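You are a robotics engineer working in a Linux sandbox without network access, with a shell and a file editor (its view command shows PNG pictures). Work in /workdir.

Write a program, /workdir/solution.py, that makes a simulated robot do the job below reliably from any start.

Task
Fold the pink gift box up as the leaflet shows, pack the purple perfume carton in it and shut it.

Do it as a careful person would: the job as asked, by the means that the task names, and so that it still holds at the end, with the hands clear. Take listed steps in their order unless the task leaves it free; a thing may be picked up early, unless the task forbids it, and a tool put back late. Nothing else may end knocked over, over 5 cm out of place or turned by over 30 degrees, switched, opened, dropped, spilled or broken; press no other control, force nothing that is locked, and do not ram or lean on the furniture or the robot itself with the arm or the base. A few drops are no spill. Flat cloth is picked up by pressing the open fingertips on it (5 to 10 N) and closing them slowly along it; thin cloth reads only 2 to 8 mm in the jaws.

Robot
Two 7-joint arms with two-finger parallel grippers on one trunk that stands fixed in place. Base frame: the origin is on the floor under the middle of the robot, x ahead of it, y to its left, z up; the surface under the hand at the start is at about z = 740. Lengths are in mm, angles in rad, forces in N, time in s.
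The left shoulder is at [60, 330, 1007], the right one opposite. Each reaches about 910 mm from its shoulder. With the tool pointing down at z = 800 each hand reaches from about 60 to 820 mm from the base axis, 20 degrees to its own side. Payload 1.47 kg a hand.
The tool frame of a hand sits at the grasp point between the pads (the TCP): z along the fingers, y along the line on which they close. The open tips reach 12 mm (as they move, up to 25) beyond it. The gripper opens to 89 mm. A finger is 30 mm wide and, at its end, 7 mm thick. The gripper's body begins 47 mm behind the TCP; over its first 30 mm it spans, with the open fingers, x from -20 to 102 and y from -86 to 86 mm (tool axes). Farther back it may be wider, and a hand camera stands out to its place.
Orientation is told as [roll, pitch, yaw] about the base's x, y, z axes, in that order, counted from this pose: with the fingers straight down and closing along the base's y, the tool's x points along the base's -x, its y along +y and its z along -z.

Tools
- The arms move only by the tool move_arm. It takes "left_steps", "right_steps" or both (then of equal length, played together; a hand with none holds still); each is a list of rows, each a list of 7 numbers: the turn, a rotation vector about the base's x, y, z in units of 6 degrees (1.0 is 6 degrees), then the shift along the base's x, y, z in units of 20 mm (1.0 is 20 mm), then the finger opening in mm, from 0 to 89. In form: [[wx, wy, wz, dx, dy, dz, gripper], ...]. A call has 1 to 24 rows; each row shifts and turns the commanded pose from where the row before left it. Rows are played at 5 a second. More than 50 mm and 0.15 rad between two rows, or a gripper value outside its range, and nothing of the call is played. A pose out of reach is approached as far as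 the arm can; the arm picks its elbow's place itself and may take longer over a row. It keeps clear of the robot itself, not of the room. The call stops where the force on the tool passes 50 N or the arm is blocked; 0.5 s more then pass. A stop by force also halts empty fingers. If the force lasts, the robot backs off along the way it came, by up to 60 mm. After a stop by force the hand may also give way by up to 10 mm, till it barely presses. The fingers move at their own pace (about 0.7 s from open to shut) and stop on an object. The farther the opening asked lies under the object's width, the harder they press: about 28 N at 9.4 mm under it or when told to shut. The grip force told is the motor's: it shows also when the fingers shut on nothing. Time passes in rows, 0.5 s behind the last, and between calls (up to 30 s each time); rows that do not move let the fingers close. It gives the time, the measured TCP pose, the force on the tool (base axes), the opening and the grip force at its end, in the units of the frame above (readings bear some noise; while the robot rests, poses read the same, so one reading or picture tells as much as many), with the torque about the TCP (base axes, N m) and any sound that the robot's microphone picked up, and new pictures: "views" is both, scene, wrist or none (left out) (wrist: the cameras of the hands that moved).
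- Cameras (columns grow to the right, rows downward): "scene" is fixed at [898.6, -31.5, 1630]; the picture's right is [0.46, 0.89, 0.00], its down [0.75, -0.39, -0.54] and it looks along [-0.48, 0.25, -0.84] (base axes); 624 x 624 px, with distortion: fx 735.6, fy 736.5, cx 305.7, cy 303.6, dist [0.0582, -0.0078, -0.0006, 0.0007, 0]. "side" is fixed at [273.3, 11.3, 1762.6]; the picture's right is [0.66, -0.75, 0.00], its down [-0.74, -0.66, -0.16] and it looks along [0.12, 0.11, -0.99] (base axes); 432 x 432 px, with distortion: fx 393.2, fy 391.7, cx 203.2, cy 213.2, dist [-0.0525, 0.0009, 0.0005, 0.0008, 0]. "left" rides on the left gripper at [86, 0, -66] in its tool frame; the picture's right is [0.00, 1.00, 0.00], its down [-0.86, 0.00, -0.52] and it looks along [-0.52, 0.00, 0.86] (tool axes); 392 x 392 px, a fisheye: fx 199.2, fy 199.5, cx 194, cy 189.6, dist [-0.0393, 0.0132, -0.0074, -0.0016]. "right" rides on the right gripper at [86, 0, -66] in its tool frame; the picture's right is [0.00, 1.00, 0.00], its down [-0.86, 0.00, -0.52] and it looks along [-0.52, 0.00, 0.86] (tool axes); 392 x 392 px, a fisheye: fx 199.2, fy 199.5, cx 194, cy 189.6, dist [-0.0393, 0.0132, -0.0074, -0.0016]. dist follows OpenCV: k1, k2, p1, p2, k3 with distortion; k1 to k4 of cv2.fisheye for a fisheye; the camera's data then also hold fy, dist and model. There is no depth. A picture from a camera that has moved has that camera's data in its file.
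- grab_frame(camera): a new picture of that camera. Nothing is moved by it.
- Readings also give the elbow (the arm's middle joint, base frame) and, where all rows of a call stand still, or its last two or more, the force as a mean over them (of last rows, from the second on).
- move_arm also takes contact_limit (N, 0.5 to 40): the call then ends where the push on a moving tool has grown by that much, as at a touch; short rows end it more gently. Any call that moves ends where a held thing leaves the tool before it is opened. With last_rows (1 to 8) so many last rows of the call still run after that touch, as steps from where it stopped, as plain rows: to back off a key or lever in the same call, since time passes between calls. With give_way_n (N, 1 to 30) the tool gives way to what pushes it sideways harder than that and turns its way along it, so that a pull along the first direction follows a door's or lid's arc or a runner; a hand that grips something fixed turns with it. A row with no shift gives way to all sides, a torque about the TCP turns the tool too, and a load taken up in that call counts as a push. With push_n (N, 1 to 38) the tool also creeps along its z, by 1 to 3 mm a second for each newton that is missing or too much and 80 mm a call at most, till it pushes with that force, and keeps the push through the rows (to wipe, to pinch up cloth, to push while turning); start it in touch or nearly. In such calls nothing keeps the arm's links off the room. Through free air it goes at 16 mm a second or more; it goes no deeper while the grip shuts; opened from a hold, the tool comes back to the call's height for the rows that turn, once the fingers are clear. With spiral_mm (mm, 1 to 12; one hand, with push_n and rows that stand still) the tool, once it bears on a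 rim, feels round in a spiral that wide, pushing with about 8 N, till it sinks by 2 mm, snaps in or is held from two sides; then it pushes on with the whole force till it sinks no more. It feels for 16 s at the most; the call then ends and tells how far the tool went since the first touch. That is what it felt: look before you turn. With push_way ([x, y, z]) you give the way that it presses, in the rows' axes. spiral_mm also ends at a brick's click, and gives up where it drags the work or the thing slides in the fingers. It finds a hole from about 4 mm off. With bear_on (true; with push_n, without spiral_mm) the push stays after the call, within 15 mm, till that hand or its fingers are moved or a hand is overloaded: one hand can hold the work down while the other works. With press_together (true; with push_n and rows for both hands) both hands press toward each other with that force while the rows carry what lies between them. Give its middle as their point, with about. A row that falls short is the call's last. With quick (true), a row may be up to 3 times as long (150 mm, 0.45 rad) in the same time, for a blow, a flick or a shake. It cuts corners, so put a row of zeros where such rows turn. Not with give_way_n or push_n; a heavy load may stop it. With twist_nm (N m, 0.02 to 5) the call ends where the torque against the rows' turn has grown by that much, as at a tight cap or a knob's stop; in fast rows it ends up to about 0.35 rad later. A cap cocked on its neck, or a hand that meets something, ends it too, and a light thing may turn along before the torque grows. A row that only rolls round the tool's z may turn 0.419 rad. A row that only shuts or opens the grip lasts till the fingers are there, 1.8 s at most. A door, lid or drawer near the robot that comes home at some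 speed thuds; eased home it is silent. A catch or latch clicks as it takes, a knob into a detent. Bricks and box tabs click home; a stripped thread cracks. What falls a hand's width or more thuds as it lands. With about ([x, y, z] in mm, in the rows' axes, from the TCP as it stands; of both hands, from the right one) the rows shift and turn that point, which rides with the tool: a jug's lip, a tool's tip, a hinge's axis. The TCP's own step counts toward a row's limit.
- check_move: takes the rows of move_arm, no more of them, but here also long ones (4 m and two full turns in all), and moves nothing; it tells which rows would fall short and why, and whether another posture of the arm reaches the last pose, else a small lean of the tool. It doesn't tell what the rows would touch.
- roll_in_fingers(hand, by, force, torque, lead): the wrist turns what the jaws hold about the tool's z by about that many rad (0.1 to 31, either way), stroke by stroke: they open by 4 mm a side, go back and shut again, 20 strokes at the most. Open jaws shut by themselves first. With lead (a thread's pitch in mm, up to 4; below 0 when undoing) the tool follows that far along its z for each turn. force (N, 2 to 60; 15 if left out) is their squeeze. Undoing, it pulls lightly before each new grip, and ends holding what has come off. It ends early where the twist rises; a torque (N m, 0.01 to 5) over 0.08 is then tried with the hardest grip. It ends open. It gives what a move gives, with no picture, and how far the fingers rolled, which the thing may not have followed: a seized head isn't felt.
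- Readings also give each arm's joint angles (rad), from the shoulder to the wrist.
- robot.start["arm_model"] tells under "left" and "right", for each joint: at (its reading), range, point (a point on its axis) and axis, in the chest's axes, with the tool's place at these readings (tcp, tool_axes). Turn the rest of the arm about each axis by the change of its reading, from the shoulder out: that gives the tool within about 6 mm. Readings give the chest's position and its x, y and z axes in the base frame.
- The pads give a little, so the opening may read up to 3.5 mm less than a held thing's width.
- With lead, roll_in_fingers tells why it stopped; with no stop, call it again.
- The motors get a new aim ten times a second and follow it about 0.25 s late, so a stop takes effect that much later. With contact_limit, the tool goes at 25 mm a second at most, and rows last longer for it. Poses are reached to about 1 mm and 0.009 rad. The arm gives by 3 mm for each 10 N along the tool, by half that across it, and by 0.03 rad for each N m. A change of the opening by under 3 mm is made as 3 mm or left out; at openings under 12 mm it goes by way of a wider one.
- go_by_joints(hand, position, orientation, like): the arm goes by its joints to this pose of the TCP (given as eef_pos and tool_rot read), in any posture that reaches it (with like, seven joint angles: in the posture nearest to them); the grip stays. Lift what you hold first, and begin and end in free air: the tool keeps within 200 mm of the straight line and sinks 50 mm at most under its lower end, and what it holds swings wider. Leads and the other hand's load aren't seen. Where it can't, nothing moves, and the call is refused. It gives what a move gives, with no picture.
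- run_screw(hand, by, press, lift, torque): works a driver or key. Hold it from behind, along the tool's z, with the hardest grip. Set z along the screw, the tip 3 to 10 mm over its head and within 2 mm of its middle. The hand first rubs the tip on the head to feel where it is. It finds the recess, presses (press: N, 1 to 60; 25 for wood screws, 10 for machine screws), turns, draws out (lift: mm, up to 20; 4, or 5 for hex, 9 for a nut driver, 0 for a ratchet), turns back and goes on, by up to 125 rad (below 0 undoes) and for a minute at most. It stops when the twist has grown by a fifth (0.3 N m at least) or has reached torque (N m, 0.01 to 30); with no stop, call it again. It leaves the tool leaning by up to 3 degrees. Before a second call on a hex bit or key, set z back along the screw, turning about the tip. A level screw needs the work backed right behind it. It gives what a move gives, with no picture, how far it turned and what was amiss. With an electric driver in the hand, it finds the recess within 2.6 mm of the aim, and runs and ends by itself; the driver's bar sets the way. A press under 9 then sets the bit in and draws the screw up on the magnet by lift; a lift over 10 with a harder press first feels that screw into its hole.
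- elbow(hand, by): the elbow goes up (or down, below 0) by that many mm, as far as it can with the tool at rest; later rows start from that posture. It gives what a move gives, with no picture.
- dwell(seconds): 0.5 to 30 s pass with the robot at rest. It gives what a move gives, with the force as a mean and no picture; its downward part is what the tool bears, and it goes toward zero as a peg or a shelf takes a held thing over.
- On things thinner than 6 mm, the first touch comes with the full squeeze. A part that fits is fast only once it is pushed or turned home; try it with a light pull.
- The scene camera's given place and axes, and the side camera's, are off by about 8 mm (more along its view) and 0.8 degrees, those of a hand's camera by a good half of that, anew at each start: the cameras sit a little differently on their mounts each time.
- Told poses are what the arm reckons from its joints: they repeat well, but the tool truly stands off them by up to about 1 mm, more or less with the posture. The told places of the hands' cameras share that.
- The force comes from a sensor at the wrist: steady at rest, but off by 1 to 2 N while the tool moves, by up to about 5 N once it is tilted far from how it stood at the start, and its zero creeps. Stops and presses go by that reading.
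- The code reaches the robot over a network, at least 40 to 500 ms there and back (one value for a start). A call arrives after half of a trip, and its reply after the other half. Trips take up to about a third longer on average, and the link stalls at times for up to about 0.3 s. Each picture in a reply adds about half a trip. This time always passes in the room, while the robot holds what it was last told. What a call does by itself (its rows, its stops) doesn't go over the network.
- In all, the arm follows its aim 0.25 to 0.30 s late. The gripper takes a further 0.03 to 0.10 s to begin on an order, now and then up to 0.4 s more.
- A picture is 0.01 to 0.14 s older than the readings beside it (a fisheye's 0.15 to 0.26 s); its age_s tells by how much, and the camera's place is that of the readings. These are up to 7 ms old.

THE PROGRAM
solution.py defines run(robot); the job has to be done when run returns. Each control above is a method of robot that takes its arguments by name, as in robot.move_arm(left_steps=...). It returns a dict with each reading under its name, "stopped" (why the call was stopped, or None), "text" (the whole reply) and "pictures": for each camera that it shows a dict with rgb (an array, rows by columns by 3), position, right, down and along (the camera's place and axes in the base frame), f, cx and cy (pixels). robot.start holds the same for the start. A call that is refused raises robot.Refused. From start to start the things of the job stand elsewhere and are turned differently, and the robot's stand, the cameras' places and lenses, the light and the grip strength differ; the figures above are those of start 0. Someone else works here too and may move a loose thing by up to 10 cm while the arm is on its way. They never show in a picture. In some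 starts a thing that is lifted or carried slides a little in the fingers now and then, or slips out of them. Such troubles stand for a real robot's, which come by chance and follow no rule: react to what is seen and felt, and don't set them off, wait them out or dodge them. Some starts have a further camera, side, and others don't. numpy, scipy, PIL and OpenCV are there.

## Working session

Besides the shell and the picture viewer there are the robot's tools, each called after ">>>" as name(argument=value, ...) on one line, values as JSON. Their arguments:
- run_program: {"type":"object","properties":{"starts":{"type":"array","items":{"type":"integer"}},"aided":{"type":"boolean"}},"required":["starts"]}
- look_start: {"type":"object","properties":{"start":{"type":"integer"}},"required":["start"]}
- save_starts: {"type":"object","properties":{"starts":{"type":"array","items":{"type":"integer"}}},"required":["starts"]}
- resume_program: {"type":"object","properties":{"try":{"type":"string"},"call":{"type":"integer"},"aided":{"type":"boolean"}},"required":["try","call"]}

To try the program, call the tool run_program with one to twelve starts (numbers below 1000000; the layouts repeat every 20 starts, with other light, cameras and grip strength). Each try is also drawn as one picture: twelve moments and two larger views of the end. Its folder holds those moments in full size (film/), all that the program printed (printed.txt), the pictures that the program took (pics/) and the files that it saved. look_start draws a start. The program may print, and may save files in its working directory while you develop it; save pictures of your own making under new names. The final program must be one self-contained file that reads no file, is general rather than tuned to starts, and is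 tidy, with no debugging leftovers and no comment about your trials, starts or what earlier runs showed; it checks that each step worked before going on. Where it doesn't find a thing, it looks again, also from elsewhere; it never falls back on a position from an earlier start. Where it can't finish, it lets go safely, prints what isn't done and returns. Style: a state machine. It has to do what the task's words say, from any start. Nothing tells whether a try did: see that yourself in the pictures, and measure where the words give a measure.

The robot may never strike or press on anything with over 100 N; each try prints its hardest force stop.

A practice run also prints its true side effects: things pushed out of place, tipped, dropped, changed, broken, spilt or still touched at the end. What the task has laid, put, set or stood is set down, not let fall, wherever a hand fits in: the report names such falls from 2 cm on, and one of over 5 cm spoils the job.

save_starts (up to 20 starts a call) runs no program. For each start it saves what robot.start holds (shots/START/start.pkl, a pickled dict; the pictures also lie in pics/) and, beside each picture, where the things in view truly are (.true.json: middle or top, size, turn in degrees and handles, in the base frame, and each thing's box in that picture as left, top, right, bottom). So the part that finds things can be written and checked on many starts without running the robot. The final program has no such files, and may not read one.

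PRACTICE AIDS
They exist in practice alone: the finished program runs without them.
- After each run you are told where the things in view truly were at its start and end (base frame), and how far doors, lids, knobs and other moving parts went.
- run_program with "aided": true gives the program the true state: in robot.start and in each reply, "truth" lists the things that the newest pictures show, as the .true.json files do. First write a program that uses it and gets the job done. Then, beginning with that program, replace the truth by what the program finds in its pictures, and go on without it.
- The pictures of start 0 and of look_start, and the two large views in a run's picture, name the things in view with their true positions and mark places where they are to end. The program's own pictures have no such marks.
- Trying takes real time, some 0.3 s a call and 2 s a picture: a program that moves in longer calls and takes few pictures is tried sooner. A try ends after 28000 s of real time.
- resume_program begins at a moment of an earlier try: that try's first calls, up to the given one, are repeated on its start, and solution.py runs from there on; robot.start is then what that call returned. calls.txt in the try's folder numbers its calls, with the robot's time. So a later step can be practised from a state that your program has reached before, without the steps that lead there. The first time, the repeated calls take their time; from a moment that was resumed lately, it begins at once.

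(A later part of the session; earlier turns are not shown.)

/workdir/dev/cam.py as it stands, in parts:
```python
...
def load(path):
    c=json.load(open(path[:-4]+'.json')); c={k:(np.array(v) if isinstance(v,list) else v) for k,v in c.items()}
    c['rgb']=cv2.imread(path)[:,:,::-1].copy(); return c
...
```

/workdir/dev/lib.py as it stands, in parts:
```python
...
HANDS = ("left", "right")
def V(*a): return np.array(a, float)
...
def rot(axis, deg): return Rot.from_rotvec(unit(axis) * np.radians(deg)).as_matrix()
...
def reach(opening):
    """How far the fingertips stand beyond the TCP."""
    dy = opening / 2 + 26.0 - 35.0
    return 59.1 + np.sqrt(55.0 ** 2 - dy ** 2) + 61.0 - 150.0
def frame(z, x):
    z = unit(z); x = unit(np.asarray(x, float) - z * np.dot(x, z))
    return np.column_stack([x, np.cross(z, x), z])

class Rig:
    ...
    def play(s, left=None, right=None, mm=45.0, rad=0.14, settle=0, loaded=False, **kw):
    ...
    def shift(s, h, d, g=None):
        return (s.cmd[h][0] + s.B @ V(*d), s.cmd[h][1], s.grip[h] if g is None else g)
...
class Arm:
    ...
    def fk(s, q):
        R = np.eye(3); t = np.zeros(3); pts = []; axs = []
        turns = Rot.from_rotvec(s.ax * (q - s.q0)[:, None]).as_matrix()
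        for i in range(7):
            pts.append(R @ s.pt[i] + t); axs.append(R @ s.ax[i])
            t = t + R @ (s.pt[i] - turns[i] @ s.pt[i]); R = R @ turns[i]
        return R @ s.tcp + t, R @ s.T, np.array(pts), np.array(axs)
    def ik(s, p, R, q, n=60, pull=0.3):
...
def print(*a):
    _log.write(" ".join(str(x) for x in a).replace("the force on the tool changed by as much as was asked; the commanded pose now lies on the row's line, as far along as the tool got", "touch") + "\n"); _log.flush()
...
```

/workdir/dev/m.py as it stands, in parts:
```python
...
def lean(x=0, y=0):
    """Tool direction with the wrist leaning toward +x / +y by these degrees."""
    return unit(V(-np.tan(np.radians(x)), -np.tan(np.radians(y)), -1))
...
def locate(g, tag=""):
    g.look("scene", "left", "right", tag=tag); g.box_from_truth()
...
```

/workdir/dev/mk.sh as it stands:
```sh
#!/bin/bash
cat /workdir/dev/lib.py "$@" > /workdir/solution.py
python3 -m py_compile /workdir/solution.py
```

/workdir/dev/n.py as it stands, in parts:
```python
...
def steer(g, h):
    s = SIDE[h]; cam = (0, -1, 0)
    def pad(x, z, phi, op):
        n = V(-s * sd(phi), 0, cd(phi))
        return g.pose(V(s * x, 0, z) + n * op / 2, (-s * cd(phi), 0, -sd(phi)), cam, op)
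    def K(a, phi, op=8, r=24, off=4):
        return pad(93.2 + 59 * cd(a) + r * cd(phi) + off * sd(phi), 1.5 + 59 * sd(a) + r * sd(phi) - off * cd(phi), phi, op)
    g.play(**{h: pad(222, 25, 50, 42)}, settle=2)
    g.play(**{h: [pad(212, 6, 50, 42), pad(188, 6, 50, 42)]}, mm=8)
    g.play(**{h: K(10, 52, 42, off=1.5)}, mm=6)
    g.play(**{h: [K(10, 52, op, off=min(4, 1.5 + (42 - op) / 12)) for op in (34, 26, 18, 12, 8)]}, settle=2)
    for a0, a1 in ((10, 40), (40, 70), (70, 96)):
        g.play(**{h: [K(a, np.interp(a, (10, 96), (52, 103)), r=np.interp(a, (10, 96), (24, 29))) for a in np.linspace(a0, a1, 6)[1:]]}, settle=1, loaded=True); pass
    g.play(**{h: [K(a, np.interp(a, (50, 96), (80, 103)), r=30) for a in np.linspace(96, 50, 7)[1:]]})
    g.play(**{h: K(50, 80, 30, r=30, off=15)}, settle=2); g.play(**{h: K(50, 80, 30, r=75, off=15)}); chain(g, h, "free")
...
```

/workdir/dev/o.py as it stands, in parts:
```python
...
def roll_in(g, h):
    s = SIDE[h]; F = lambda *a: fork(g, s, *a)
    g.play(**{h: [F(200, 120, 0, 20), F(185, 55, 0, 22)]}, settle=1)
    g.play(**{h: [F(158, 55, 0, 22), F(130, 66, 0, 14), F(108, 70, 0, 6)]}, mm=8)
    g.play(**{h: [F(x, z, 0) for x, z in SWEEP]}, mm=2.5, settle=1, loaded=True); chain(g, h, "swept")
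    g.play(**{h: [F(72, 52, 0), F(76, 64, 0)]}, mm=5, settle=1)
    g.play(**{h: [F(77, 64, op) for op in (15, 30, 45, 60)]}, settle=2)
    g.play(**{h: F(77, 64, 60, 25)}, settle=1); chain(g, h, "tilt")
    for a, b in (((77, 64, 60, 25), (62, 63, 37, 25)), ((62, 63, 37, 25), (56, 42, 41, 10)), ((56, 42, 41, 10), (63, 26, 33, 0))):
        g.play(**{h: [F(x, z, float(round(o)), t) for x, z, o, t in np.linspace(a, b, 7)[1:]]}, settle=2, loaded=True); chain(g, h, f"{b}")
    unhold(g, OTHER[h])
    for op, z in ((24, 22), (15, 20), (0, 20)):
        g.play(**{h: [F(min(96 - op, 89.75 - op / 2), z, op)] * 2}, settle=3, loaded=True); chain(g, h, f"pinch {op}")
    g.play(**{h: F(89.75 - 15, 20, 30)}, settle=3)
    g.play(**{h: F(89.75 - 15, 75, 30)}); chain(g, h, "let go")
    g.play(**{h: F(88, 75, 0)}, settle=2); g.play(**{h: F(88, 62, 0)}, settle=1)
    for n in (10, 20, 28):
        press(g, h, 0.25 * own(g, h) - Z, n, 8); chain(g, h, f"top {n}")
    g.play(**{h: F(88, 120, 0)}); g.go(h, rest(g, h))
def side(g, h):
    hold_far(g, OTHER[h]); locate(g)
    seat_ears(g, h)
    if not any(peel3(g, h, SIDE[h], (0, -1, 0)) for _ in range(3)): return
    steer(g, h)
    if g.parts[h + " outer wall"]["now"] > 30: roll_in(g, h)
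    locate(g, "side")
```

View /workdir/runs/051_start3/film.png

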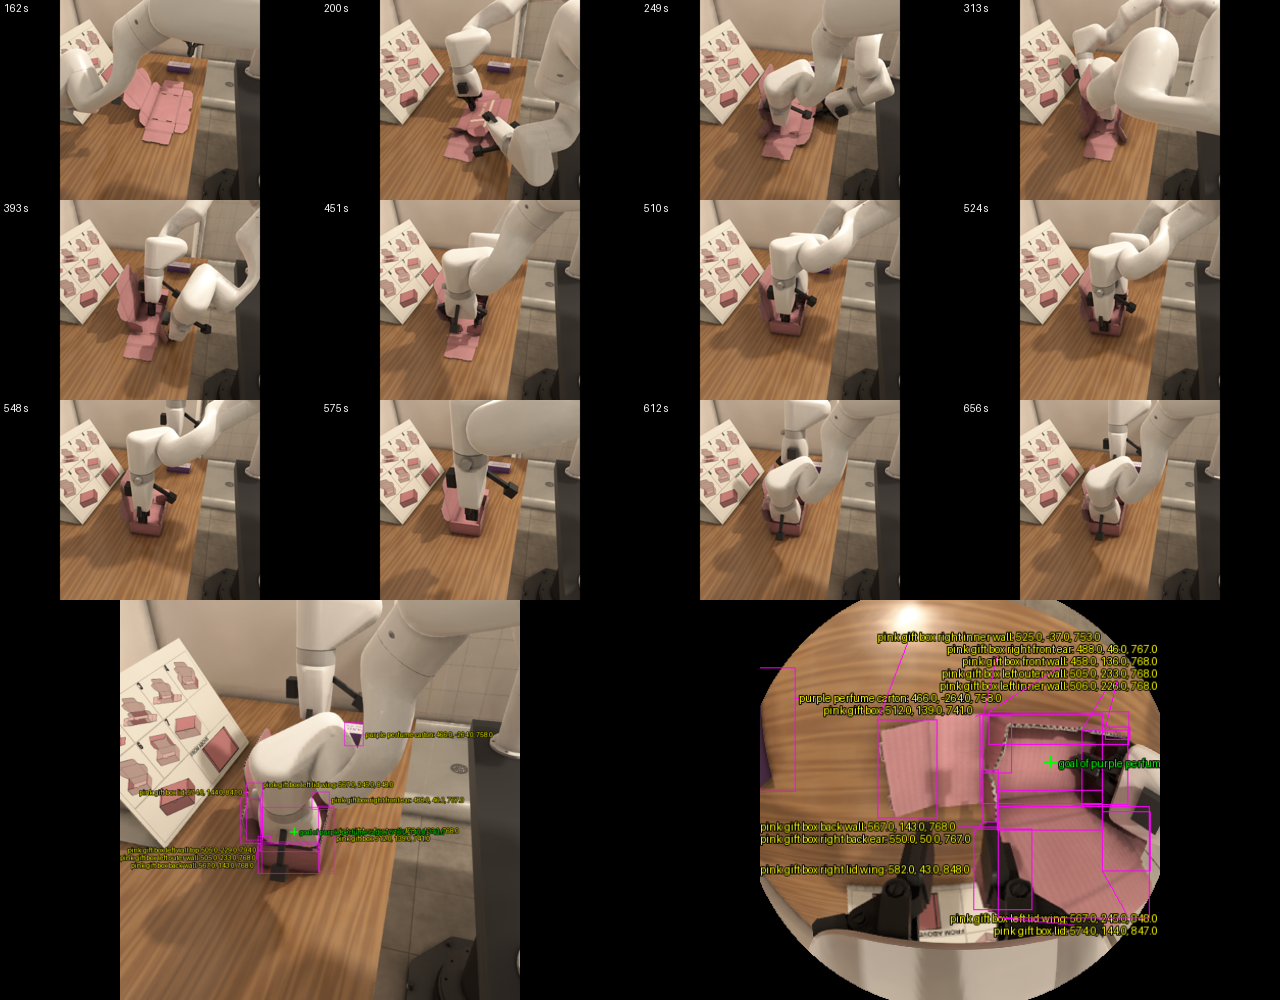

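```bash
cd /workdir; mkdir -p /tmp/w; cat > dev/t_sw.py <<'EOF'
import os, pickle, sys
os.chdir("/tmp/w")
exec(open("/workdir/dev/lib.py").read().split("_log = open")[0])
exec(open("/workdir/dev/m.py").read().split("def locate")[0])
m = pickle.load(open("/workdir/shots/0/start.pkl", "rb"))["arm_model"]
arm = {h: Arm(m[h], V(0, 0, 1007)) for h in HANDS}
def W(o, yaw, tip, z, x, op):
    B = rot(Z, yaw); R = B @ frame(z, x); return V(*o, 740) + B @ V(*tip) - R[:, 2] * reach(op), R
def manifold(h, p, R, q):
    A = arm[h]; lim = A.lim.copy(); A.lim = lim + V(-9, 9); q, e = A.ik(p, R, q, pull=0); out = []
    for sgn in (-1, 1):
        k = q.copy(); last = None
        for i in range(14):
            a, T, pts, axs = A.fk(k); J = np.vstack([np.cross(axs, a - pts).T / 300, axs.T]); n = np.linalg.svd(J)[2][-1]
            n = n * (sgn * np.sign(n[2]) if last is None else np.sign(n @ last)); last = n
            k, e = A.ik(p, R, k + n * 0.25, n=8, pull=0); out.append((sgn * (i + 1), k.copy(), A.fk(k)[2]))
    A.lim = lim
    for i, k, pts in sorted(out, key=lambda o: o[0]): print(i, np.degrees(k).round(), pts[3].round(), pts[4].round())
if __name__ == "__main__":
    p0, R0_ = W((512, 139), -86, (199, 0, 44.7), lean(8, 0), (0, -1, 0), 42)
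    p, R = W((512, 139), -86, (206, 0, 38.5), lean(40, 0), (0, -1, 0), 42)
    q = np.radians(V(-15, 32, 46, 115, -23, 41, -141)); w = Rot.from_matrix(R @ R0_.T).as_rotvec()
    for t in np.linspace(0, 1, 9):
        q, e = arm["right"].ik(p0 + (p - p0) * t, Rot.from_rotvec(w * t).as_matrix() @ R0_, q, n=8, pull=0); print(np.degrees(q).round(), arm["right"].fk(q)[2][3].round())
    manifold("right", p, R, q)
EOF
python3 dev/t_sw.py
```

```text
[ -15.   32.   46.  115.  -23.   41. -141.] [ 250. -343. 1236.]
[ -19.   33.   48.  117.  -21.   38. -145.] [ 251. -355. 1234.]
[ -23.   34.   50.  119.  -18.   35. -148.] [ 252. -368. 1231.]
[ -27.   36.   53.  120.  -16.   32. -152.] [ 254. -383. 1226.]
[ -31.   38.   56.  121.  -14.   30. -156.] [ 257. -399. 1220.]
[ -35.   41.   58.  123.  -13.   28. -159.] [ 259. -416. 1211.]
[ -39.   44.   60.  123.  -12.   27. -163.] [ 262. -434. 1200.]
[ -42.   48.   62.  124.  -11.   26. -166.] [ 264. -452. 1187.]
[ -45.   51.   63.  124.  -10.   25. -169.] [ 265. -470. 1171.]
-14 [  54.   33.  -43.  118.   78.   62. -223.] [ 202. -197. 1233.] [ 481. -204. 1019.]
-13 [  46.   29.  -33.  118.   74.   57. -222.] [ 208. -219. 1241.] [ 480. -205. 1019.]
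-12 [  37.   27.  -23.  119.   71.   53. -221.] [ 213. -240. 1246.] [ 479. -206. 1018.]
-11 [  28.   26.  -13.  119.   67.   50. -220.] [ 219. -258. 1249.] [ 477. -207. 1017.]
-10 [  19.   25.   -4.  119.   64.   46. -218.] [ 223. -276. 1250.] [ 476. -208. 1016.]
-9 [  10.   25.    6.  120.   60.   43. -216.] [ 228. -293. 1250.] [ 475. -210. 1015.]
-8 [   2.   26.   16.  120.   56.   40. -214.] [ 233. -311. 1249.] [ 473. -212. 1013.]
-7 [  -7.   27.   25.  121.   51.   37. -211.] [ 237. -329. 1246.] [ 471. -215. 1011.]
-6 [ -15.   29.   34.  122.   45.   34. -208.] [ 242. -349. 1242.] [ 469. -218. 1008.]
-5 [ -23.   32.   42.  122.   38.   31. -203.] [ 247. -370. 1235.] [ 467. -222. 1005.]
-4 [ -29.   35.   49.  123.   30.   29. -198.] [ 252. -391. 1226.] [ 465. -227. 1001.]
-3 [ -34.   39.   54.  124.   21.   27. -191.] [ 256. -413. 1215.] [ 463. -234.  995.]
-2 [ -39.   43.   58.  124.   11.   25. -184.] [ 260. -433. 1202.] [ 463. -241.  989.]
-1 [ -42.   47.   61.  125.    0.   25. -177.] [ 263. -452. 1188.] [ 463. -249.  983.]
1 [ -48.   56.   66.  124.  -21.   27. -162.] [ 267. -487. 1153.] [ 468. -263.  970.]
2 [ -50.   61.   68.  123.  -31.   29. -154.] [ 268. -503. 1131.] [ 472. -270.  965.]
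3 [ -52.   67.   71.  122.  -41.   32. -148.] [ 269. -518. 1105.] [ 477. -275.  960.]
4 [ -54.   74.   74.  121.  -51.   37. -142.] [ 268. -532. 1075.] [ 481. -280.  956.]
5 [ -56.   81.   77.  120.  -59.   43. -137.] [ 266. -543. 1041.] [ 486. -283.  953.]
6 [ -57.   89.   81.  119.  -67.   50. -133.] [ 262. -548. 1003.] [ 489. -286.  950.]
7 [ -58.   98.   85.  118.  -74.   57. -131.] [ 258. -548.  963.] [ 492. -287.  949.]
8 [ -58.  107.   90.  118.  -81.   65. -129.] [ 252. -542.  923.] [ 494. -288.  948.]
9 [ -58.  115.   94.  118.  -87.   73. -128.] [ 245. -528.  885.] [ 495. -289.  947.]
10 [ -57.  124.  100.  118.  -92.   81. -128.] [ 239. -509.  850.] [ 495. -289.  947.]
11 [ -54.  133.  105.  118.  -98.   89. -129.] [ 232. -484.  819.] [ 494. -289.  948.]
12 [ -51.  140.  112.  118. -103.   97. -130.] [ 226. -456.  794.] [ 493. -288.  948.]
13 [ -46.  147.  120.  119. -108.  103. -132.] [ 220. -428.  776.] [ 491. -287.  949.]
14 [ -39.  152.  129.  119. -112.  108. -133.] [ 216. -403.  764.] [ 490. -286.  950.]
```

```bash
cd /workdir; cat > dev/t_el.py <<'EOF'
import re, sys
exec(open("/workdir/dev/t_sw.py").read().split("if __name__")[0])
last = None
for l in open(sys.argv[1]):
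    qs = [np.radians(V(*m.split())) for m in re.findall(r"q\[([^\]]*)\]", l)]
    tips = re.findall(r" [lr] \[([^\]]*)\]", l)
    e = [arm[h].fk(q)[2] for h, q in zip(HANDS, qs)]
    row = (round(e[0][3][1]), round(e[1][3][1]))
    if last is None or abs(row[0] - last[0]) > 25 or abs(row[1] - last[1]) > 25:
        print(l.split()[0], "L", V(*tips[0].split()).round(), "el", e[0][3].round(), "q7", round(np.degrees(qs[0][6])), "| R", V(*tips[1].split()).round(), "el", e[1][3].round(), "wr y", round(e[1][4][1]), "q7", round(np.degrees(qs[1][6]))); last = row
EOF
python3 dev/t_el.py /workdir/runs/045_start3/trace.txt | sed 's/\.//g; s/  */ /g'
```

```text
1678 L [-116 174 150] el [ 331 350 1128] q7 98 | R [217 -59 199] el [ 0 -256 1289] wr y -172 q7 -171
1694 L [-65 148 116] el [ 320 321 1151] q7 94 | R [217 -59 199] el [ 0 -256 1289] wr y -172 q7 -171
1858 L [-62 -58 96] el [ 102 338 1302] q7 -35 | R [127 2 155] el [ 225 -316 1254] wr y -102 q7 32
1888 L [-62 -58 96] el [ 102 338 1302] q7 -35 | R [ 49 50 132] el [ 280 -203 1162] wr y 24 q7 131
2057 L [-62 -65 85] el [ 117 340 1299] q7 -44 | R [ 94 48 128] el [ 274 -229 1187] wr y -21 q7 127
2092 L [-62 -65 85] el [ 117 340 1299] q7 -44 | R [260 0 220] el [ 122 -304 1297] wr y -153 q7 116
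2185 L [-62 57 150] el [ 191 334 1274] q7 50 | R [151 -81 124] el [ 155 -257 1279] wr y 22 q7 -7
2240 L [-62 57 150] el [ 191 334 1274] q7 50 | R [ 43 -148 42] el [ 186 -196 1241] wr y 55 q7 -122
2438 L [-25 10 37] el [ 180 308 1279] q7 154 | R [ 36 -98 7] el [ 220 -190 1215] wr y 53 q7 -128
2516 L [-26 21 4] el [ 216 306 1259] q7 147 | R [ 39 -78 37] el [ 222 -233 1237] wr y 23 q7 -146
2683 L [-26 22 4] el [ 217 307 1259] q7 147 | R [220 -60 200] el [ 115 -304 1298] wr y -128 q7 -151
2908 L [-45 -4 133] el [ 164 482 1241] q7 -140 | R [220 -63 200] el [ 115 -304 1298] wr y -128 q7 -151
3077 L [-12 -3 3] el [ 240 461 1204] q7 -131 | R [193 80 104] el [ 292 -276 1185] wr y -201 q7 116
3126 L [-12 -3 3] el [ 240 461 1204] q7 -131 | R [80 98 15] el [ 320 -217 1098] wr y -94 q7 172
3142 L [-12 -3 3] el [ 240 461 1204] q7 -131 | R [124 72 17] el [ 297 -249 1168] wr y -154 q7 150
3194 L [-12 -3 3] el [ 240 461 1204] q7 -131 | R [60 32 18] el [ 232 -208 1217] wr y -31 q7 145
3222 L [-12 -3 3] el [ 240 461 1204] q7 -131 | R [164 25 73] el [ 230 -285 1247] wr y -203 q7 136
3267 L [-12 -3 3] el [ 240 461 1204] q7 -131 | R [ 80 -97 16] el [ 174 -228 1262] wr y -35 q7 158
3284 L [-12 -3 3] el [ 240 461 1204] q7 -131 | R [123 -72 17] el [ 211 -275 1257] wr y -128 q7 128
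3318 L [-12 -3 3] el [ 240 461 1204] q7 -131 | R [ 94 -21 19] el [ 228 -247 1238] wr y -86 q7 156
3355 L [-12 -3 3] el [ 240 461 1204] q7 -131 | R [164 -24 73] el [ 188 -285 1272] wr y -163 q7 153
3534 L [-220 -60 199] el [ 43 512 1242] q7 -148 | R [219 -60 198] el [ 115 -301 1298] wr y -120 q7 -152
3558 L [-220 -59 199] el [ 43 512 1242] q7 -148 | R [ 45 -3 129] el [ 230 -261 1241] wr y -23 q7 -143
3571 L [-220 -59 199] el [ 43 512 1242] q7 -148 | R [12 -2 28] el [ 269 -229 1193] wr y 3 q7 -139
3663 L [-214 15 148] el [ 136 294 1293] q7 -19 | R [13 -4 3] el [ 275 -227 1185] wr y 1 q7 -138
3719 L [-195 86 98] el [ 297 255 1170] q7 101 | R [13 -4 3] el [ 275 -227 1185] wr y 1 q7 -138
3738 L [-188 106 87] el [ 320 290 1145] q7 138 | R [13 -4 3] el [ 275 -227 1185] wr y 1 q7 -138
3794 L [-80 98 16] el [ 313 231 1130] q7 140 | R [13 -4 3] el [ 275 -227 1185] wr y 1 q7 -138
3861 L [-60 32 18] el [ 189 184 1232] q7 121 | R [13 -4 3] el [ 275 -227 1185] wr y 1 q7 -139
3881 L [-164 23 74] el [ 243 255 1230] q7 118 | R [13 -4 3] el [ 275 -227 1185] wr y 1 q7 -139
3902 L [-190 -107 86] el [ 67 138 1234] q7 119 | R [13 -4 3] el [ 275 -227 1185] wr y 1 q7 -139
3942 L [-124 -72 17] el [ 190 173 1224] q7 110 | R [13 -4 3] el [ 275 -227 1185] wr y 1 q7 -138
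3992 L [-61 -31 19] el [ 182 142 1203] q7 127 | R [13 -4 3] el [ 275 -227 1185] wr y 1 q7 -138
4012 L [-163 -24 73] el [ 193 177 1225] q7 120 | R [13 -4 3] el [ 275 -227 1185] wr y 1 q7 -138
4067 L [-187 -50 136] el [ 198 271 1264] q7 -18 | R [13 -4 3] el [ 275 -227 1185] wr y 1 q7 -138
4122 L [-217 -58 194] el [ 48 397 1297] q7 -150 | R [13 -4 3] el [ 275 -227 1185] wr y 1 q7 -138
4134 L [-221 -58 202] el [ 27 423 1288] q7 -164 | R [13 -4 3] el [ 275 -227 1185] wr y 1 q7 -138
4157 L [-221 -57 201] el [ 27 423 1288] q7 -163 | R [ 54 -11 120] el [ 229 -271 1245] wr y -37 q7 -142
4190 L [-221 -57 201] el [ 27 423 1288] q7 -163 | R [220 -60 200] el [ 110 -303 1299] wr y -127 q7 -152
4299 L [-222 -56 201] el [ 27 423 1288] q7 -163 | R [ 92 -1 130] el [ 192 -261 1265] wr y -79 q7 104
4311 L [-222 -56 201] el [ 27 423 1288] q7 -163 | R [42 -3 34] el [ 236 -221 1221] wr y -28 q7 105
4409 L [-154 -28 158] el [ 72 349 1304] q7 -27 | R [42 -3 8] el [ 247 -218 1210] wr y -31 q7 102
4457 L [-94 -3 111] el [ 130 313 1296] q7 92 | R [42 -3 8] el [ 247 -218 1210] wr y -31 q7 102
4773 L [-206 0 39] el [ 215 344 1261] q7 125 | R [42 -3 8] el [ 247 -218 1210] wr y -31 q7 102
4851 L [-148 -0 63] el [ 155 317 1289] q7 154 | R [42 -3 8] el [ 247 -218 1210] wr y -31 q7 102
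4882 L [-115 1 85] el [ 121 101 1187] q7 151 | R [42 -3 8] el [ 247 -218 1210] wr y -31 q7 102
4900 L [-80 -0 88] el [ 99 71 1148] q7 166 | R [42 -3 8] el [ 247 -218 1210] wr y -31 q7 102
4919 L [-136 -0 76] el [ 146 125 1205] q7 143 | R [42 -3 8] el [ 247 -218 1210] wr y -31 q7 102
4960 L [-185 -0 55] el [ 195 179 1225] q7 129 | R [42 -3 8] el [ 247 -218 1210] wr y -31 q7 102
4984 L [-130 1 66] el [ 153 145 1221] q7 141 | R [42 -3 8] el [ 247 -218 1210] wr y -31 q7 102
5011 L [-95 -0 80] el [ 112 104 1193] q7 157 | R [42 -3 8] el [ 247 -218 1210] wr y -31 q7 102
5149 L [-81 -0 26] el [ 128 91 1170] q7 156 | R [ 97 -12 120] el [ 188 -263 1267] wr y -84 q7 103
5222 L [-81 -0 26] el [ 128 91 1170] q7 156 | R [162 -37 163] el [ 153 -293 1287] wr y -108 q7 -32
5506 L [-143 -33 146] el [ 154 253 1279] q7 25 | R [220 -60 200] el [ 110 -303 1299] wr y -127 q7 -152
5560 L [-197 -55 184] el [ 79 376 1300] q7 -116 | R [220 -60 200] el [ 110 -303 1299] wr y -127 q7 -152
5585 L [-219 -60 197] el [ 28 451 1277] q7 -158 | R [220 -60 200] el [ 110 -303 1299] wr y -127 q7 -152
```

```bash
cd /workdir; cat dev/geo.py; cat dev/cam.py; python3 - <<'EOF'
import json,glob
for s in range(20):
    d={}
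    for f in glob.glob(f'/workdir/shots/{s}/pics/*.true.json'):
        for t in json.load(open(f))['things']: d[t['name']]=t
    b=d['pink gift box']; c=d.get('purple perfume carton'); l=[v for k,v in d.items() if 'leaf' in k]
    print(s, b['centre'][:2], b['yaw'], '| carton', c and (c['centre'][:2], c['yaw']), '| leaf', l and (l[0]['centre'], l[0]['yaw'], l[0]['size']), [k for k in d if 'pink' not in k and 'perfume' not in k and 'leaf' not in k], len(glob.glob(f'/workdir/shots/{s}/pics/*side.png')))
EOF
```

```text
import numpy as np, cv2
from scipy.spatial.transform import Rotation as Rot
import sys; sys.path.insert(0,'/workdir/dev')
exec(open('/workdir/dev/lib.py').read().split('class Rig')[0])
def sd(a): return np.sin(np.radians(a))
def cd(a): return np.cos(np.radians(a))
def lean(x=0, y=0): return unit(V(-np.tan(np.radians(x)), -np.tan(np.radians(y)), -1))
def rect(x0,x1,y0,y1): return [(x0,y0),(x1,y0),(x1,y1),(x0,y1)]
# name: parent, hinge point, outward direction, outline
PAN={'base':(None,None,None,rect(-93,93,-54,54)),
 'front':('base',(0,-54),(0,-1),rect(-90,90,-107.3,-54)),
 'back':('base',(0,54),(0,1),rect(-90,90,54,107)),
 'lid':('back',(0,107),(0,1),rect(-82,82,107,211.6)),
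 'tuck':('lid',(0,211.6),(0,1),[(-82,211.6),(82,211.6),(82,245),(70,258),(-70,258),(-82,245)])}
for s,n in((-1,'L'),(1,'R')):
    for t,w in((-1,'front'),(1,'back')):
        PAN[n+w+'ear']=(w,(s*90,0),(s,0),[(s*a,t*b) for a,b in[(90,57),(135,57),(139.5,62),(139.5,89.5),(115,104),(90,105)]])
    PAN[n+'wing']=('lid',(s*82,0),(s,0),[(s*a,b) for a,b in[(82,112),(100,116),(114,127),(123,141),(126.7,157),(126.7,190),(82,208)]])
    PAN[n+'A']=('base',(s*93.2,0),(s,0),rect(s*93.2,s*146.3,-55.5,55.5))
    PAN[n+'B']=(n+'A',(s*146.3,0),(s,0),rect(s*146.3,s*153.2,-52,52))
    PAN[n+'C']=(n+'B',(s*153.2,0),(s,0),[(s*153.2,-51.3),(s*204.6,-48.5),(s*204.6,48.5),(s*153.2,51.3)])
def place(ang):
    T={'base':(np.eye(3),np.zeros(3))}
    for n,(p,h,o,_) in PAN.items():
        if p is None: continue
        R=rot(np.cross(V(*o,0),Z),ang.get(n,0)); h=V(*h,1.5); A,t=T[p]
        T[n]=(A@R,t+A@(h-R@h))
    return T
def hand(op):
    """Surface points; origin at the middle of the tips, tool axes."""
    P=[]
    def slab(b0,b1,x0,x1,f,step=4):
        for b in np.linspace(b0,b1,int((b1-b0)/step)+2):
            y0,y1=f(b)
            for x in np.linspace(x0,x1,int((x1-x0)/step)+2): P.extend([(x,y0,-b),(x,y1,-b)])
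            for y in np.linspace(y0,y1,int(abs(y1-y0)/step)+2):
                P.extend([(x0,y,-b),(x1,y,-b)])
                if b in(b0,b1): P.extend((x,y,-b) for x in np.linspace(x0,x1,int((x1-x0)/step)+2))
    r=reach(op)
    for s in(-1,1):
        slab(0,7,-15,15,lambda b:(s*op/2,s*(op/2+4.5+6*b/7)),3)
        slab(7,36,-15,15,lambda b:(s*op/2,s*(op/2+10.5)))
        slab(36,65,-16,16,lambda b:(s*op/2,s*(op/2+12+29*(b-36)/29)))
        slab(65,r+90,-18,18,lambda b:(0,s*np.interp(b,[65,r+90],[op/2+41,52])),6)
    slab(r+47,r+77,-20,20,lambda b:(-52,52),8); slab(r+77,r+230,-40,40,lambda b:(-52,52),10)
    slab(r+47,r+100,58,102,lambda b:(-22,22),8); slab(r+90,r+125,30,100,lambda b:(-22,22),10)
    return np.array(P)
_H={}
def cloud(tip,z,x,op=0,skip=0):
    if op not in _H: _H[op]=hand(op)
    H=_H[op]; H=H[H[:,2]<=-skip]
    return H@frame(z,x).T+V(*tip)
def polydist(Q,poly):
    poly=np.array(poly,float); a=poly; b=np.roll(poly,-1,0); d=b-a
    w=Q[:,None]-a; t=np.clip((w*d).sum(-1)/(d*d).sum(-1),0,1)
    e=np.linalg.norm(w-t[...,None]*d,axis=-1).min(1)
    c=d[:,0]*w[...,1]-d[:,1]*w[...,0]
    return np.where((c>=0).all(1)|(c<=0).all(1),0,e)
def clear(P,ang,names=None):
    T=place(ang); out={}
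    for n in names or PAN:
        R,t=T[n]; Q=(P-t)@R
        out[n]=float(np.hypot(polydist(Q[:,:2],PAN[n][3]),Q[:,2]-1.5).min()-1.5)
    return out
def worst(P,ang,names=None,k=3):
    c=clear(P,ang,names); c['table']=P[:,2].min()
    return ' '.join(f'{n}={c[n]:.0f}' for n in sorted(c,key=c.get)[:k])
def between(P,Q):
    from scipy.spatial import cKDTree
    return cKDTree(P).query(Q)[0].min()
import numpy as np, cv2, json, pickle
def load(path):
    c=json.load(open(path[:-4]+'.json')); c={k:(np.array(v) if isinstance(v,list) else v) for k,v in c.items()}
    c['rgb']=cv2.imread(path)[:,:,::-1].copy(); return c
def project(c,P):
    d=np.asarray(P,float)-c['position']; x,y,z=d@c['right'],d@c['down'],d@c['along']; k=c['dist']
    if c['model']=='fisheye':
        r=np.hypot(x,y)+1e-9; t=np.arctan2(r,z); s=t*(1+k[0]*t**2+k[1]*t**4+k[2]*t**6+k[3]*t**8)/r; u,v=x*s,y*s
    else:
        a,b=x/z,y/z; r2=a*a+b*b; s=1+k[0]*r2+k[1]*r2**2+k[4]*r2**3
        u=a*s+2*k[2]*a*b+k[3]*(r2+2*a*a); v=b*s+k[2]*(r2+2*b*b)+2*k[3]*a*b
    return np.stack([c['f']*u+c['cx'],c['fy']*v+c['cy']],-1)
def topview(c,xr,yr,step,z=741.5):
    xs=np.arange(xr[1],xr[0],-step); ys=np.arange(yr[1],yr[0],-step)
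    P=np.stack([*np.meshgrid(xs,ys,indexing='ij'),np.full((len(xs),len(ys)),z)],-1)
    uv=project(c,P).astype(np.float32)
    return cv2.remap(c['rgb'],uv[...,0],uv[...,1],cv2.INTER_LINEAR)
0 [391.0, 222.0] -70.0 | carton ([378.0, -50.0], -135.0) | leaf [] [] 1
1 [429.0, 80.0] 27.0 | carton ([372.0, -173.0], 172.0) | leaf ([738.0, 8.0, 873.0], -108.0, [420.0, 193.0, 265.0]) [] 1
2 [455.0, 133.0] -44.0 | carton ([473.0, -112.0], 38.0) | leaf ([857.0, 274.0, 873.0], -107.0, [420.0, 193.0, 265.0]) [] 1
3 [475.0, 142.0] -97.0 | carton ([557.0, -112.0], 21.0) | leaf [] [] 1
4 [444.0, 110.0] -45.0 | carton ([497.0, -155.0], 174.0) | leaf [] [] 1
5 [432.0, 45.0] -81.0 | carton ([492.0, -238.0], -143.0) | leaf [] [] 1
6 [421.0, 216.0] -59.0 | carton ([470.0, -132.0], 45.0) | leaf ([756.0, 103.0, 873.0], -107.0, [420.0, 193.0, 265.0]) [] 1
7 [462.0, 150.0] -96.0 | carton ([602.0, -80.0], -132.0) | leaf [] [] 1
8 [437.0, 188.0] -82.0 | carton ([510.0, -57.0], 7.0) | leaf [] [] 1
9 [402.0, 72.0] -122.0 | carton ([447.0, -282.0], 95.0) | leaf [] [] 1
10 [386.0, 130.0] -98.0 | carton ([412.0, -139.0], -118.0) | leaf [] [] 1
11 [413.0, -12.0] -79.0 | carton ([567.0, -280.0], 107.0) | leaf [] [] 1
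12 [496.0, 246.0] -108.0 | carton ([542.0, -98.0], 39.0) | leaf [] [] 1
13 [494.0, 101.0] -73.0 | carton ([555.0, -170.0], -164.0) | leaf [] [] 1
14 [479.0, 66.0] -34.0 | carton ([460.0, -214.0], 6.0) | leaf [] [] 1
15 [364.0, -49.0] -97.0 | carton ([442.0, -322.0], -57.0) | leaf [] [] 1
16 [376.0, 27.0] -46.0 | carton ([387.0, -323.0], 102.0) | leaf [] [] 1
17 [527.0, 14.0] -68.0 | carton ([532.0, -295.0], -4.0) | leaf [] [] 1
18 [392.0, 183.0] -118.0 | carton ([505.0, -245.0], -57.0) | leaf [] [] 1
19 [475.0, 153.0] -106.0 | carton ([490.0, -96.0], -170.0) | leaf [] [] 1
```

```bash
cd /workdir
python3 - <<'EOF'
s=open('dev/n.py').read()
s=s.replace("    g.play(**{h: pad(222, 25, 50, 42)}, settle=2)\n","    g.play(**{h: g.shift(h, (s * 20, 0, 70))}); g.go(h, pad(260, 110, 50, 42)); g.play(**{h: pad(222, 25, 50, 42)}, settle=2)\n")
open('dev/n.py','w').write(s)
s=open('dev/o.py').read()
s=s.replace("    g.play(**{h: [F(200, 120, 0, 20), F(185, 55, 0, 22)]}, settle=1)\n","    g.play(**{h: F(230, 130, 0, 10)}); g.go(h, F(230, 130, 0, 0)); g.play(**{h: [F(200, 120, 0, 15), F(185, 55, 0, 18)]}, settle=1)\n").replace("F(158, 55, 0, 22)","F(158, 55, 0, 18)")
open('dev/o.py','w').write(s)
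EOF
cat > dev/r6.py <<'EOF'
def run(robot):
    g = Rig(robot); locate(g)
    side(g, "right")
EOF
dev/mk.sh dev/m.py dev/n.py dev/o.py dev/r6.py; grep -n " 57[45]\." runs/051_start3/calls.txt
```

```text
365:365 574.1 s move_arm
366:366 574.9 s move_arm
367:367 575.0 s grab_frame
368:368 575.1 s grab_frame
369:369 575.3 s grab_frame
```

>>> resume_program(try="051_start3", call=369, aided=true)

```text
start 3: the program ran to its end; ended at 750 s after 130 calls; force stops 0; side effects: none; picture: runs/052_start3/film.png
truly, at the start (base frame, mm): pink gift box middle [475.0, 142.0, 741.0], turned -97.0 degrees; purple perfume carton middle [557.0, -112.0, 758.0], turned 21.0 degrees; pink gift box inside top [479.0, 142.0, 743.0], turned -97.0 degrees; pink gift box right inner wall middle [452.0, -36.0, 741.0], turned to 0.0 degrees (shut 90.0, open 0.0); pink gift box right wall top middle [456.0, -7.0, 741.0], turned to 0.0 degrees (shut 90.0, open 0.0); pink gift box right back ear middle [539.0, 19.0, 741.0], turned to 0.0 degrees (shut 90.0, open 0.0); pink gift box right outer wall middle [460.0, 23.0, 741.0], turned to -0.0 degrees (shut 90.0, open 0.0); pink gift box right lid wing middle [622.0, 21.0, 741.0], turned to 0.0 degrees (shut 90.0, open 0.0); pink gift box right front ear middle [382.0, 40.0, 741.0], turned to -0.0 degrees (shut 90.0, open 0.0); pink gift box left front ear middle [411.0, 265.0, 741.0], turned to -0.0 degrees (shut 90.0, open 0.0); pink gift box front wall middle [396.0, 152.0, 741.0], turned to 0.0 degrees (shut 90.0, open 0.0); pink gift box left outer wall middle [491.0, 261.0, 741.0], turned to -0.0 degrees (shut 90.0, open 0.0); pink gift box back wall middle [555.0, 132.0, 741.0], turned to -0.0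 degrees (shut 90.0, open 0.0); pink gift box left wall top middle [494.0, 291.0, 741.0], turned to 0.0 degrees (shut 90.0, open 0.0); pink gift box left inner wall middle [498.0, 320.0, 741.0], turned to 0.0 degrees (shut 90.0, open 0.0); pink gift box lid middle [633.0, 122.0, 741.0], turned to -0.0 degrees (shut 90.0, open 0.0)
truly, at the end (base frame, mm): pink gift box middle [511.0, 127.0, 741.0], turned -87.0 degrees; purple perfume carton middle [466.0, -264.0, 758.0], turned 0.0 degrees; pink gift box inside top [515.0, 127.0, 743.0], turned -87.0 degrees; pink gift box right lid wing middle [577.0, 29.0, 848.0], turned to -1.4 degrees (shut 90.0, open 0.0); pink gift box right inner wall middle [518.0, -4.0, 792.0], turned to 93.0 degrees (shut 90.0, open 0.0); pink gift box right wall top middle [519.0, -16.0, 769.0], turned to 3.0 degrees (shut 90.0, open 0.0); pink gift box left lid wing middle [566.0, 231.0, 848.0], turned to -1.3 degrees (shut 90.0, open 0.0); pink gift box left wall top middle [506.0, 217.0, 794.0], turned to 93.5 degrees (shut 90.0, open 0.0); pink gift box right front ear middle [486.0, 34.0, 766.0], turned to 86.1 degrees (shut 90.0, open 0.0); pink gift box right outer wall middle [517.0, 10.0, 754.0], turned to 29.1 degrees (shut 90.0, open 0.0); pink gift box right back ear middle [547.0, 36.0, 767.0], turned to 84.2 degrees (shut 90.0, open 0.0); pink gift box tuck flap middle [578.0, 130.0, 922.0], turned to -0.0 degrees (shut 90.0, open 0.0); pink gift box left front ear middle [476.0, 215.0, 766.0], turned to 89.5 degrees (shut 90.0, open 0.0); pink gift box left outer wall middle [506.0, 220.0, 768.0], turned to 89.5 degrees (shut 90.0, open 0.0); pink gift box left inner wall middle [506.0, 213.0, 768.0], turned to 85.8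 degrees (shut 90.0, open 0.0); pink gift box left back ear middle [537.0, 218.0, 767.0], turned to 89.5 degrees (shut 90.0, open 0.0)
truly, parts that move: pink gift box right inner wall turns from 90 (shut) to 0 (open) degrees: 0 at the start, 0 to 154.8 on the way, 93 at the end; pink gift box right wall top turns from 90 (shut) to 0 (open) degrees: 0 at the start, 0 to 15.6 on the way, 3 at the end; pink gift box right back ear turns from 90 (shut) to 0 (open) degrees: 0 at the start, 0 to 100.3 on the way, 84.2 at the end; pink gift box right outer wall turns from 90 (shut) to 0 (open) degrees: -0 at the start, -0 to 67.4 on the way, 29.1 at the end; pink gift box right lid wing turns from 90 (shut) to 0 (open) degrees: 0 at the start, -4.4 to 0.1 on the way, -1.4 at the end; pink gift box right front ear turns from 90 (shut) to 0 (open) degrees: -0 at the start, -0 to 99.3 on the way, 86.1 at the end; pink gift box left front ear turns from 90 (shut) to 0 (open) degrees: -0 at the start, -0 to 89.6 on the way, 89.5 at the end; pink gift box front wall turns from 90 (shut) to 0 (open) degrees: 0 at the start, 0 to 91.6 on the way, 91.4 at the end
```

```bash
cd /workdir; dev/lg; python3 dev/t_el.py /workdir/runs/052_start3/trace.txt | sed 's/\.//g; s/  */ /g'
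```

```text
/workdir/runs/052_start3/
  >  LBE=89 LFE=89 LIW=85 LLW=-1 LOW=90 LWT=95 RBE=84 RFE=86 box (array([511., 139.,   2.]), -86.0, 0)
hold           t=590 L tip[-41.9  -4.5   8. ] F[-0.3 -4.3 24.4] w0.0
  >  BW=88 FW=88 LBE=89 LFE=89 LIW=86 LLW=-1 LOW=90 LWT=94 lid=-5 RBE=84 RFE=86 box (array([0., 0., 1.]), -86.0, 0)
seat      [91.4 -0.1 52.4] F [ 1.7 -2.4  3.7] w 80.4 ABC [0.3, 0.0, -0.0] ears 85.6 84.2 walls 88.4 84.9 [0. 0. 1.]
   OFF right 4.0 0.006
drawn     [90.8  1.3 51.3] F [ 0.9 -0.8  5.2] w 52.8 ABC [0.3, 0.0, -0.0] ears 85.5 89.2 walls 89.8 87.4 [0. 0. 1.]
seated    [ 91.3  -0.  120.2] F [ 0.4  0.1 -0.2] w 52.8 ABC [None, None, None] ears 85.5 84.2 walls 89.8 87.9 [0. 0. 1.]
p1 [204.2   0.2   0.4] [ 6.8 -1.1  3.8]
peeled    [199.2  -0.3  44.9] F [ 0.4  0.5 -0.3] w 42.0 ABC [-0.0, 1.9, 23.9] ears 85.4 84.2 walls 89.8 88.1 [-1.   0.1  1. ]
   OFF right 33.0 0.211
   OFF right 32.4 0.212
free      [144.   -0.1 121. ] F [-0.1  0.6  0.1] w 30.4 ABC [None, 2.7, 24.1] ears None 84.2 walls 89.8 88.1 [-0.9  1.1  1. ]
   OFF right 10.1 0.002
swept     [67.7 -0.1 52.3] F [ 3.2 -4.8 15. ] w 0.0 ABC [67.4, 11.7, 108.1] ears 87.7 None walls 89.8 88.8 [-0.9  1.1  1. ]
tilt      [104.9   0.7  52.4] F [2.  1.4 2.1] w 60.8 ABC [21.0, 8.7, 106.5] ears 85.7 84.2 walls 89.8 88.9 [-0.9  1.1  1. ]
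(62, 63, 37, 25) [77.7 -0.9 54.1] F [ 1.3 -0.4  0.9] w 37.2 ABC [34.0, 9.7, 127.1] ears 99.2 98.9 walls 89.8 88.9 [-0.9  1.1  1. ]
(56, 42, 41, 10) [76.2 -0.1 37.7] F [1.  0.3 0.5] w 40.4 ABC [26.5, 9.3, 140.8] ears 88.5 88.5 walls 89.8 88.9 [-0.9  1.1  1. ]
(63, 26, 33, 0) [78.5 -0.6 25.2] F [0.7 0.3 1.1] w 33.6 ABC [24.8, 9.0, 150.8] ears 87.1 87.1 walls 89.8 88.9 [-0.9  1.1  1. ]
pinch 24  [82.9 -0.1 21.6] F [-0.2  0.4  0.9] w 24.4 ABC [24.9, 9.1, 154.8] ears 87.3 87.3 walls 89.8 88.9 [1.1 0.9 1. ]
pinch 15  [87.6 -0.2 19.4] F [-0.3 -0.3  2. ] w 15.1 ABC [23.0, 11.7, 154.7] ears 87.1 87.1 walls 89.8 88.9 [1.1 0.9 1. ]
pinch 0   [88.9  0.  19.4] F [0.7 0.8 1.4] w 3.1 ABC [26.5, 11.4, 154.6] ears 90.5 90.5 walls 89.8 88.9 [-0.9  1.1  2. ]
let go    [89.5 -0.2 74.9] F [ 0.9  0.  -0.3] w 30.0 ABC [29.1, 3.0, 93.2] ears 85.7 84.2 walls 89.8 89.0 [11.1  1.2  1. ]
top 10    [92.9 -5.3 30.4] F [0.6 1.9 2.9] w 0.0 ABC [29.1, 3.0, 93.1] ears 85.9 84.2 walls 90.5 89.0 [11.   0.2  1. ]
top 20    [91.4 -3.7 29.4] F [ 1.   0.6 20.8] w 0.0 ABC [29.1, 3.0, 93.1] ears 87.6 84.2 walls 91.5 89.0 [11.   0.2  2. ]
top 28    [90.9 -2.6 28.6] F [ 0.7  0.8 29.4] w 0.0 ABC [29.1, 3.0, 93.1] ears 88.5 84.2 walls 91.6 89.0 [11.   0.2  2. ]
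  > side LBE=90 LFE=90 LIW=86 LLW=-1 LOW=90 LWT=94 RBE=84 RFE=86 RIW=93 RLW=-1 ROW=29 RWT=3 box (array([12. , -0.8,  1. ]), -87.0, 0)
5813 L [-146 -26 159] el [ 71 358 1303] q7 -25 | R [220 -59 200] el [ 115 -302 1298] wr y -126 q7 -152
5855 L [-91 -2 129] el [ 117 325 1299] q7 77 | R [220 -59 200] el [ 115 -302 1298] wr y -126 q7 -152
5867 L [-43 -4 33] el [ 174 271 1276] q7 65 | R [220 -59 200] el [ 115 -302 1298] wr y -126 q7 -152
6018 L [-42 -4 8] el [ 190 262 1266] q7 59 | R [ 92 -2 110] el [ 199 -230 1250] wr y -38 q7 116
6184 L [-42 -4 8] el [ 190 262 1266] q7 59 | R [143 -2 89] el [ 216 -277 1255] wr y -91 q7 -15
6238 L [-42 -4 8] el [ 190 262 1266] q7 59 | R [193 -2 61] el [ 242 -340 1242] wr y -145 q7 -142
6515 L [-43 -4 8] el [ 190 262 1266] q7 59 | R [243 2 123] el [ 190 -314 1274] wr y -239 q7 120
6597 L [-43 -4 8] el [ 190 262 1266] q7 59 | R [152 1 43] el [ 233 -284 1245] wr y -155 q7 152
6636 L [-43 -4 8] el [ 190 262 1266] q7 59 | R [148 0 64] el [ 185 -222 1255] wr y -104 q7 175
6654 L [-43 -4 8] el [ 190 262 1266] q7 59 | R [115 -1 85] el [ 98 -54 1113] wr y 13 q7 175
6785 L [-43 -3 8] el [ 190 262 1266] q7 59 | R [229 -13 134] el [ 249 -126 1113] wr y -103 q7 13
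6857 L [-43 -3 8] el [ 190 262 1266] q7 59 | R [229 1 130] el [ 132 -184 1256] wr y -100 q7 -175
6874 L [-43 -3 8] el [ 190 262 1266] q7 59 | R [185 0 55] el [ 209 -277 1259] wr y -139 q7 -175
6904 L [-43 -3 8] el [ 190 262 1266] q7 59 | R [109 1 70] el [ 215 -231 1241] wr y -41 q7 -150
6959 L [-43 -3 8] el [ 190 262 1266] q7 59 | R [69 -0 53] el [ 227 -195 1213] wr y 19 q7 -141
7028 L [-43 -3 8] el [ 190 262 1266] q7 59 | R [105 1 52] el [ 230 -266 1243] wr y -85 q7 -174
7081 L [-43 -3 8] el [ 190 262 1266] q7 59 | R [76 -0 38] el [ 238 -226 1221] wr y -26 q7 -149
7127 L [-94 -10 127] el [ 108 330 1301] q7 77 | R [78 -0 25] el [ 237 -202 1210] wr y 8 q7 -140
7190 L [-160 -37 168] el [ 65 370 1302] q7 -55 | R [78 -0 25] el [ 237 -202 1210] wr y 8 q7 -140
7239 L [-219 -60 202] el [ 22 443 1280] q7 -160 | R [78 -0 25] el [ 237 -202 1210] wr y 8 q7 -140
7496 L [-219 -60 203] el [ 22 443 1280] q7 -160 | R [220 -61 200] el [ 110 -301 1299] wr y -126 q7 -153
```

```bash
cd /workdir; awk '$1>638 && $1<672' runs/052_start3/trace.txt | sed 's/ l \[.*\] r / r /' | cut -c1-150; echo; awk '$1>470 && $1<495' runs/051_start3/trace.txt | sed 's/ r \[.*//' | cut -c1-150
```

```text
638.3 r [199.2  -0.3  44.9] F[ 0.4  0.5 -0.3] q[ -14   32   45  115  -22   41 -142]
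639.8 r [218.9  -0.4 114. ] F[ 0.5  0.7 -0.3] q[ -22   23   52  114  -14   49 -148]
645.3 r [231.3  -2.5 118.3] F[ 0.3  0.4 -0.1] q[ -6  20  27 109  14  57 -14]
651.5 r [242.9   1.5 123. ] F[ 0.4  0.5 -0.4] q[  3  16  10 117  42  55 120]
653.4 r [245.1   3.2 124.3] F[ 0.3  0.6 -0.2] q[  4  14   7 120  50  53 152]
654.2 r [245.3   3.3 124.2] F[ 0.6  0.4 -0.2] q[  3  14   7 120  50  53 152]
655.8 r [205.9  -0.3  38.2] F[ 1.   0.2 -0.2] q[  7  25  10 120  58  42 145]
657.9 r [171.8  -0.1  19.8] F[ 0.6  0.3 -0.3] q[  8  29  14 118  59  37 145]
659.7 r [151.6   0.8  42.7] F[ 1.8  0.2 -0.6] q[ 11  27  14 118  56  37 152]
661.8 r [165.6   0.6  30.4] F[ 1.   0.3 -0.3] q[ 10  27  13 118  57  36 150]
663.6 r [147.8   0.1  64.2] F[ 1.7  1.3 -0.6] q[ 47  24 -20 113  41  42 175]
665.4 r [114.7  -0.8  85. ] F[1.9 0.9 1.1] q[ 93  68 -85  96  71  83 175]
666.5 r [108.3  -0.6  86.8] F[1.7 1.  0.7] q[  91   87 -101   92   86  100  175]
668.3 r [163.5  -0.7  76. ] F[ 0.6  0.4 -0.3] q[ 90  80 -94 112  99 100 156]
669.2 r [163.6  -0.6  76.1] F[ 1.  -0.1 -0.1] q[ 90  80 -94 112  99 100 156]
670.6 r [136.3  -0.2  76.6] F[ 0.9  0.7 -0.3] q[ 92  85 -98 103  93  99 166]
671.4 r [144.   -0.1 121. ] F[-0.1  0.6  0.1] q[  91   81 -102  102   89  102  166]

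471.7 l [-168.9    0.2   38.4] F[-8.5 -1.   5. ] q[ 31  12 -30 134  23  37 167]
473.3 l [-151.     0.3   51.8] F[-4.1 -1.   5.7] q[ 32  10 -30 134  21  38 170]
474.9 l [-199.3   -0.2   44.9] F[0.2 0.4 0.3] q[ 28  11 -32 134  23  38 162]
475.8 l [-198.9   -0.1   45.2] F[0.2 0.4 0.3] q[ 28  11 -32 134  23  38 162]
476.6 l [-198.9   -0.1   45.2] F[0.2 0.4 0.2] q[ 28  11 -32 134  23  38 162]
479.1 l [-206.     0.2   38. ] F[-0.6  1.  -0.6] q[  5  22 -27 125  55  64 124]
481.1 l [-171.6    0.2   19.6] F[-0.4  1.2 -0.5] q[  7  24 -24 127  60  61 124]
483.8 l [-151.3    0.    42.5] F[-1.1  0.6 -1. ] q[ 11  19 -24 129  57  58 130]
485.9 l [-165.9    0.6   30.7] F[-0.6  1.5 -0.6] q[ 10  20 -24 128  57  58 127]
487.8 l [-147.2   -0.4   64.1] F[-0.9  1.3 -1. ] q[ 23   9 -26 133  36  44 154]
491.6 l [-114.7   -0.2   84.2] F[-0.8  0.8  1.4] q[ 88  53 -90 126  61  70 151]
493.4 l [-81.5  -0.5  87.6] F[-0.  -0.5  0.8] q[ 93  63 -89 120  54  72 165]
```

```bash
cd /workdir; for r in 051_start3 052_start3; do ls -l --time-style=full-iso runs/$r/solution.py runs/$r/log.txt runs/$r/film.png runs/$r/pics/$(ls runs/$r/pics | head -1) runs/$r/pics/$(ls runs/$r/pics | tail -1) | awk '{print $7, $9}'; done; ls -l --time-style=full-iso solution.py; ls runs/052_start3/pics/*.png | wc -l
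```

```text
00:00:00.000000000 runs/051_start3/film.png
22:11:16.804306540 runs/051_start3/log.txt
00:00:00.000000000 runs/051_start3/pics/286_right.json
00:00:00.000000000 runs/051_start3/pics/466_right.png
21:59:00.039017251 runs/051_start3/solution.py
00:00:00.000000000 runs/052_start3/film.png
22:22:26.044331000 runs/052_start3/log.txt
00:00:00.000000000 runs/052_start3/pics/419_right.json
00:00:00.000000000 runs/052_start3/pics/549_right.png
22:14:28.626519603 runs/052_start3/solution.py
-rw-r--r-- 1 agent agent 33222 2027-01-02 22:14:09.702029681 +0000 solution.py
61
```

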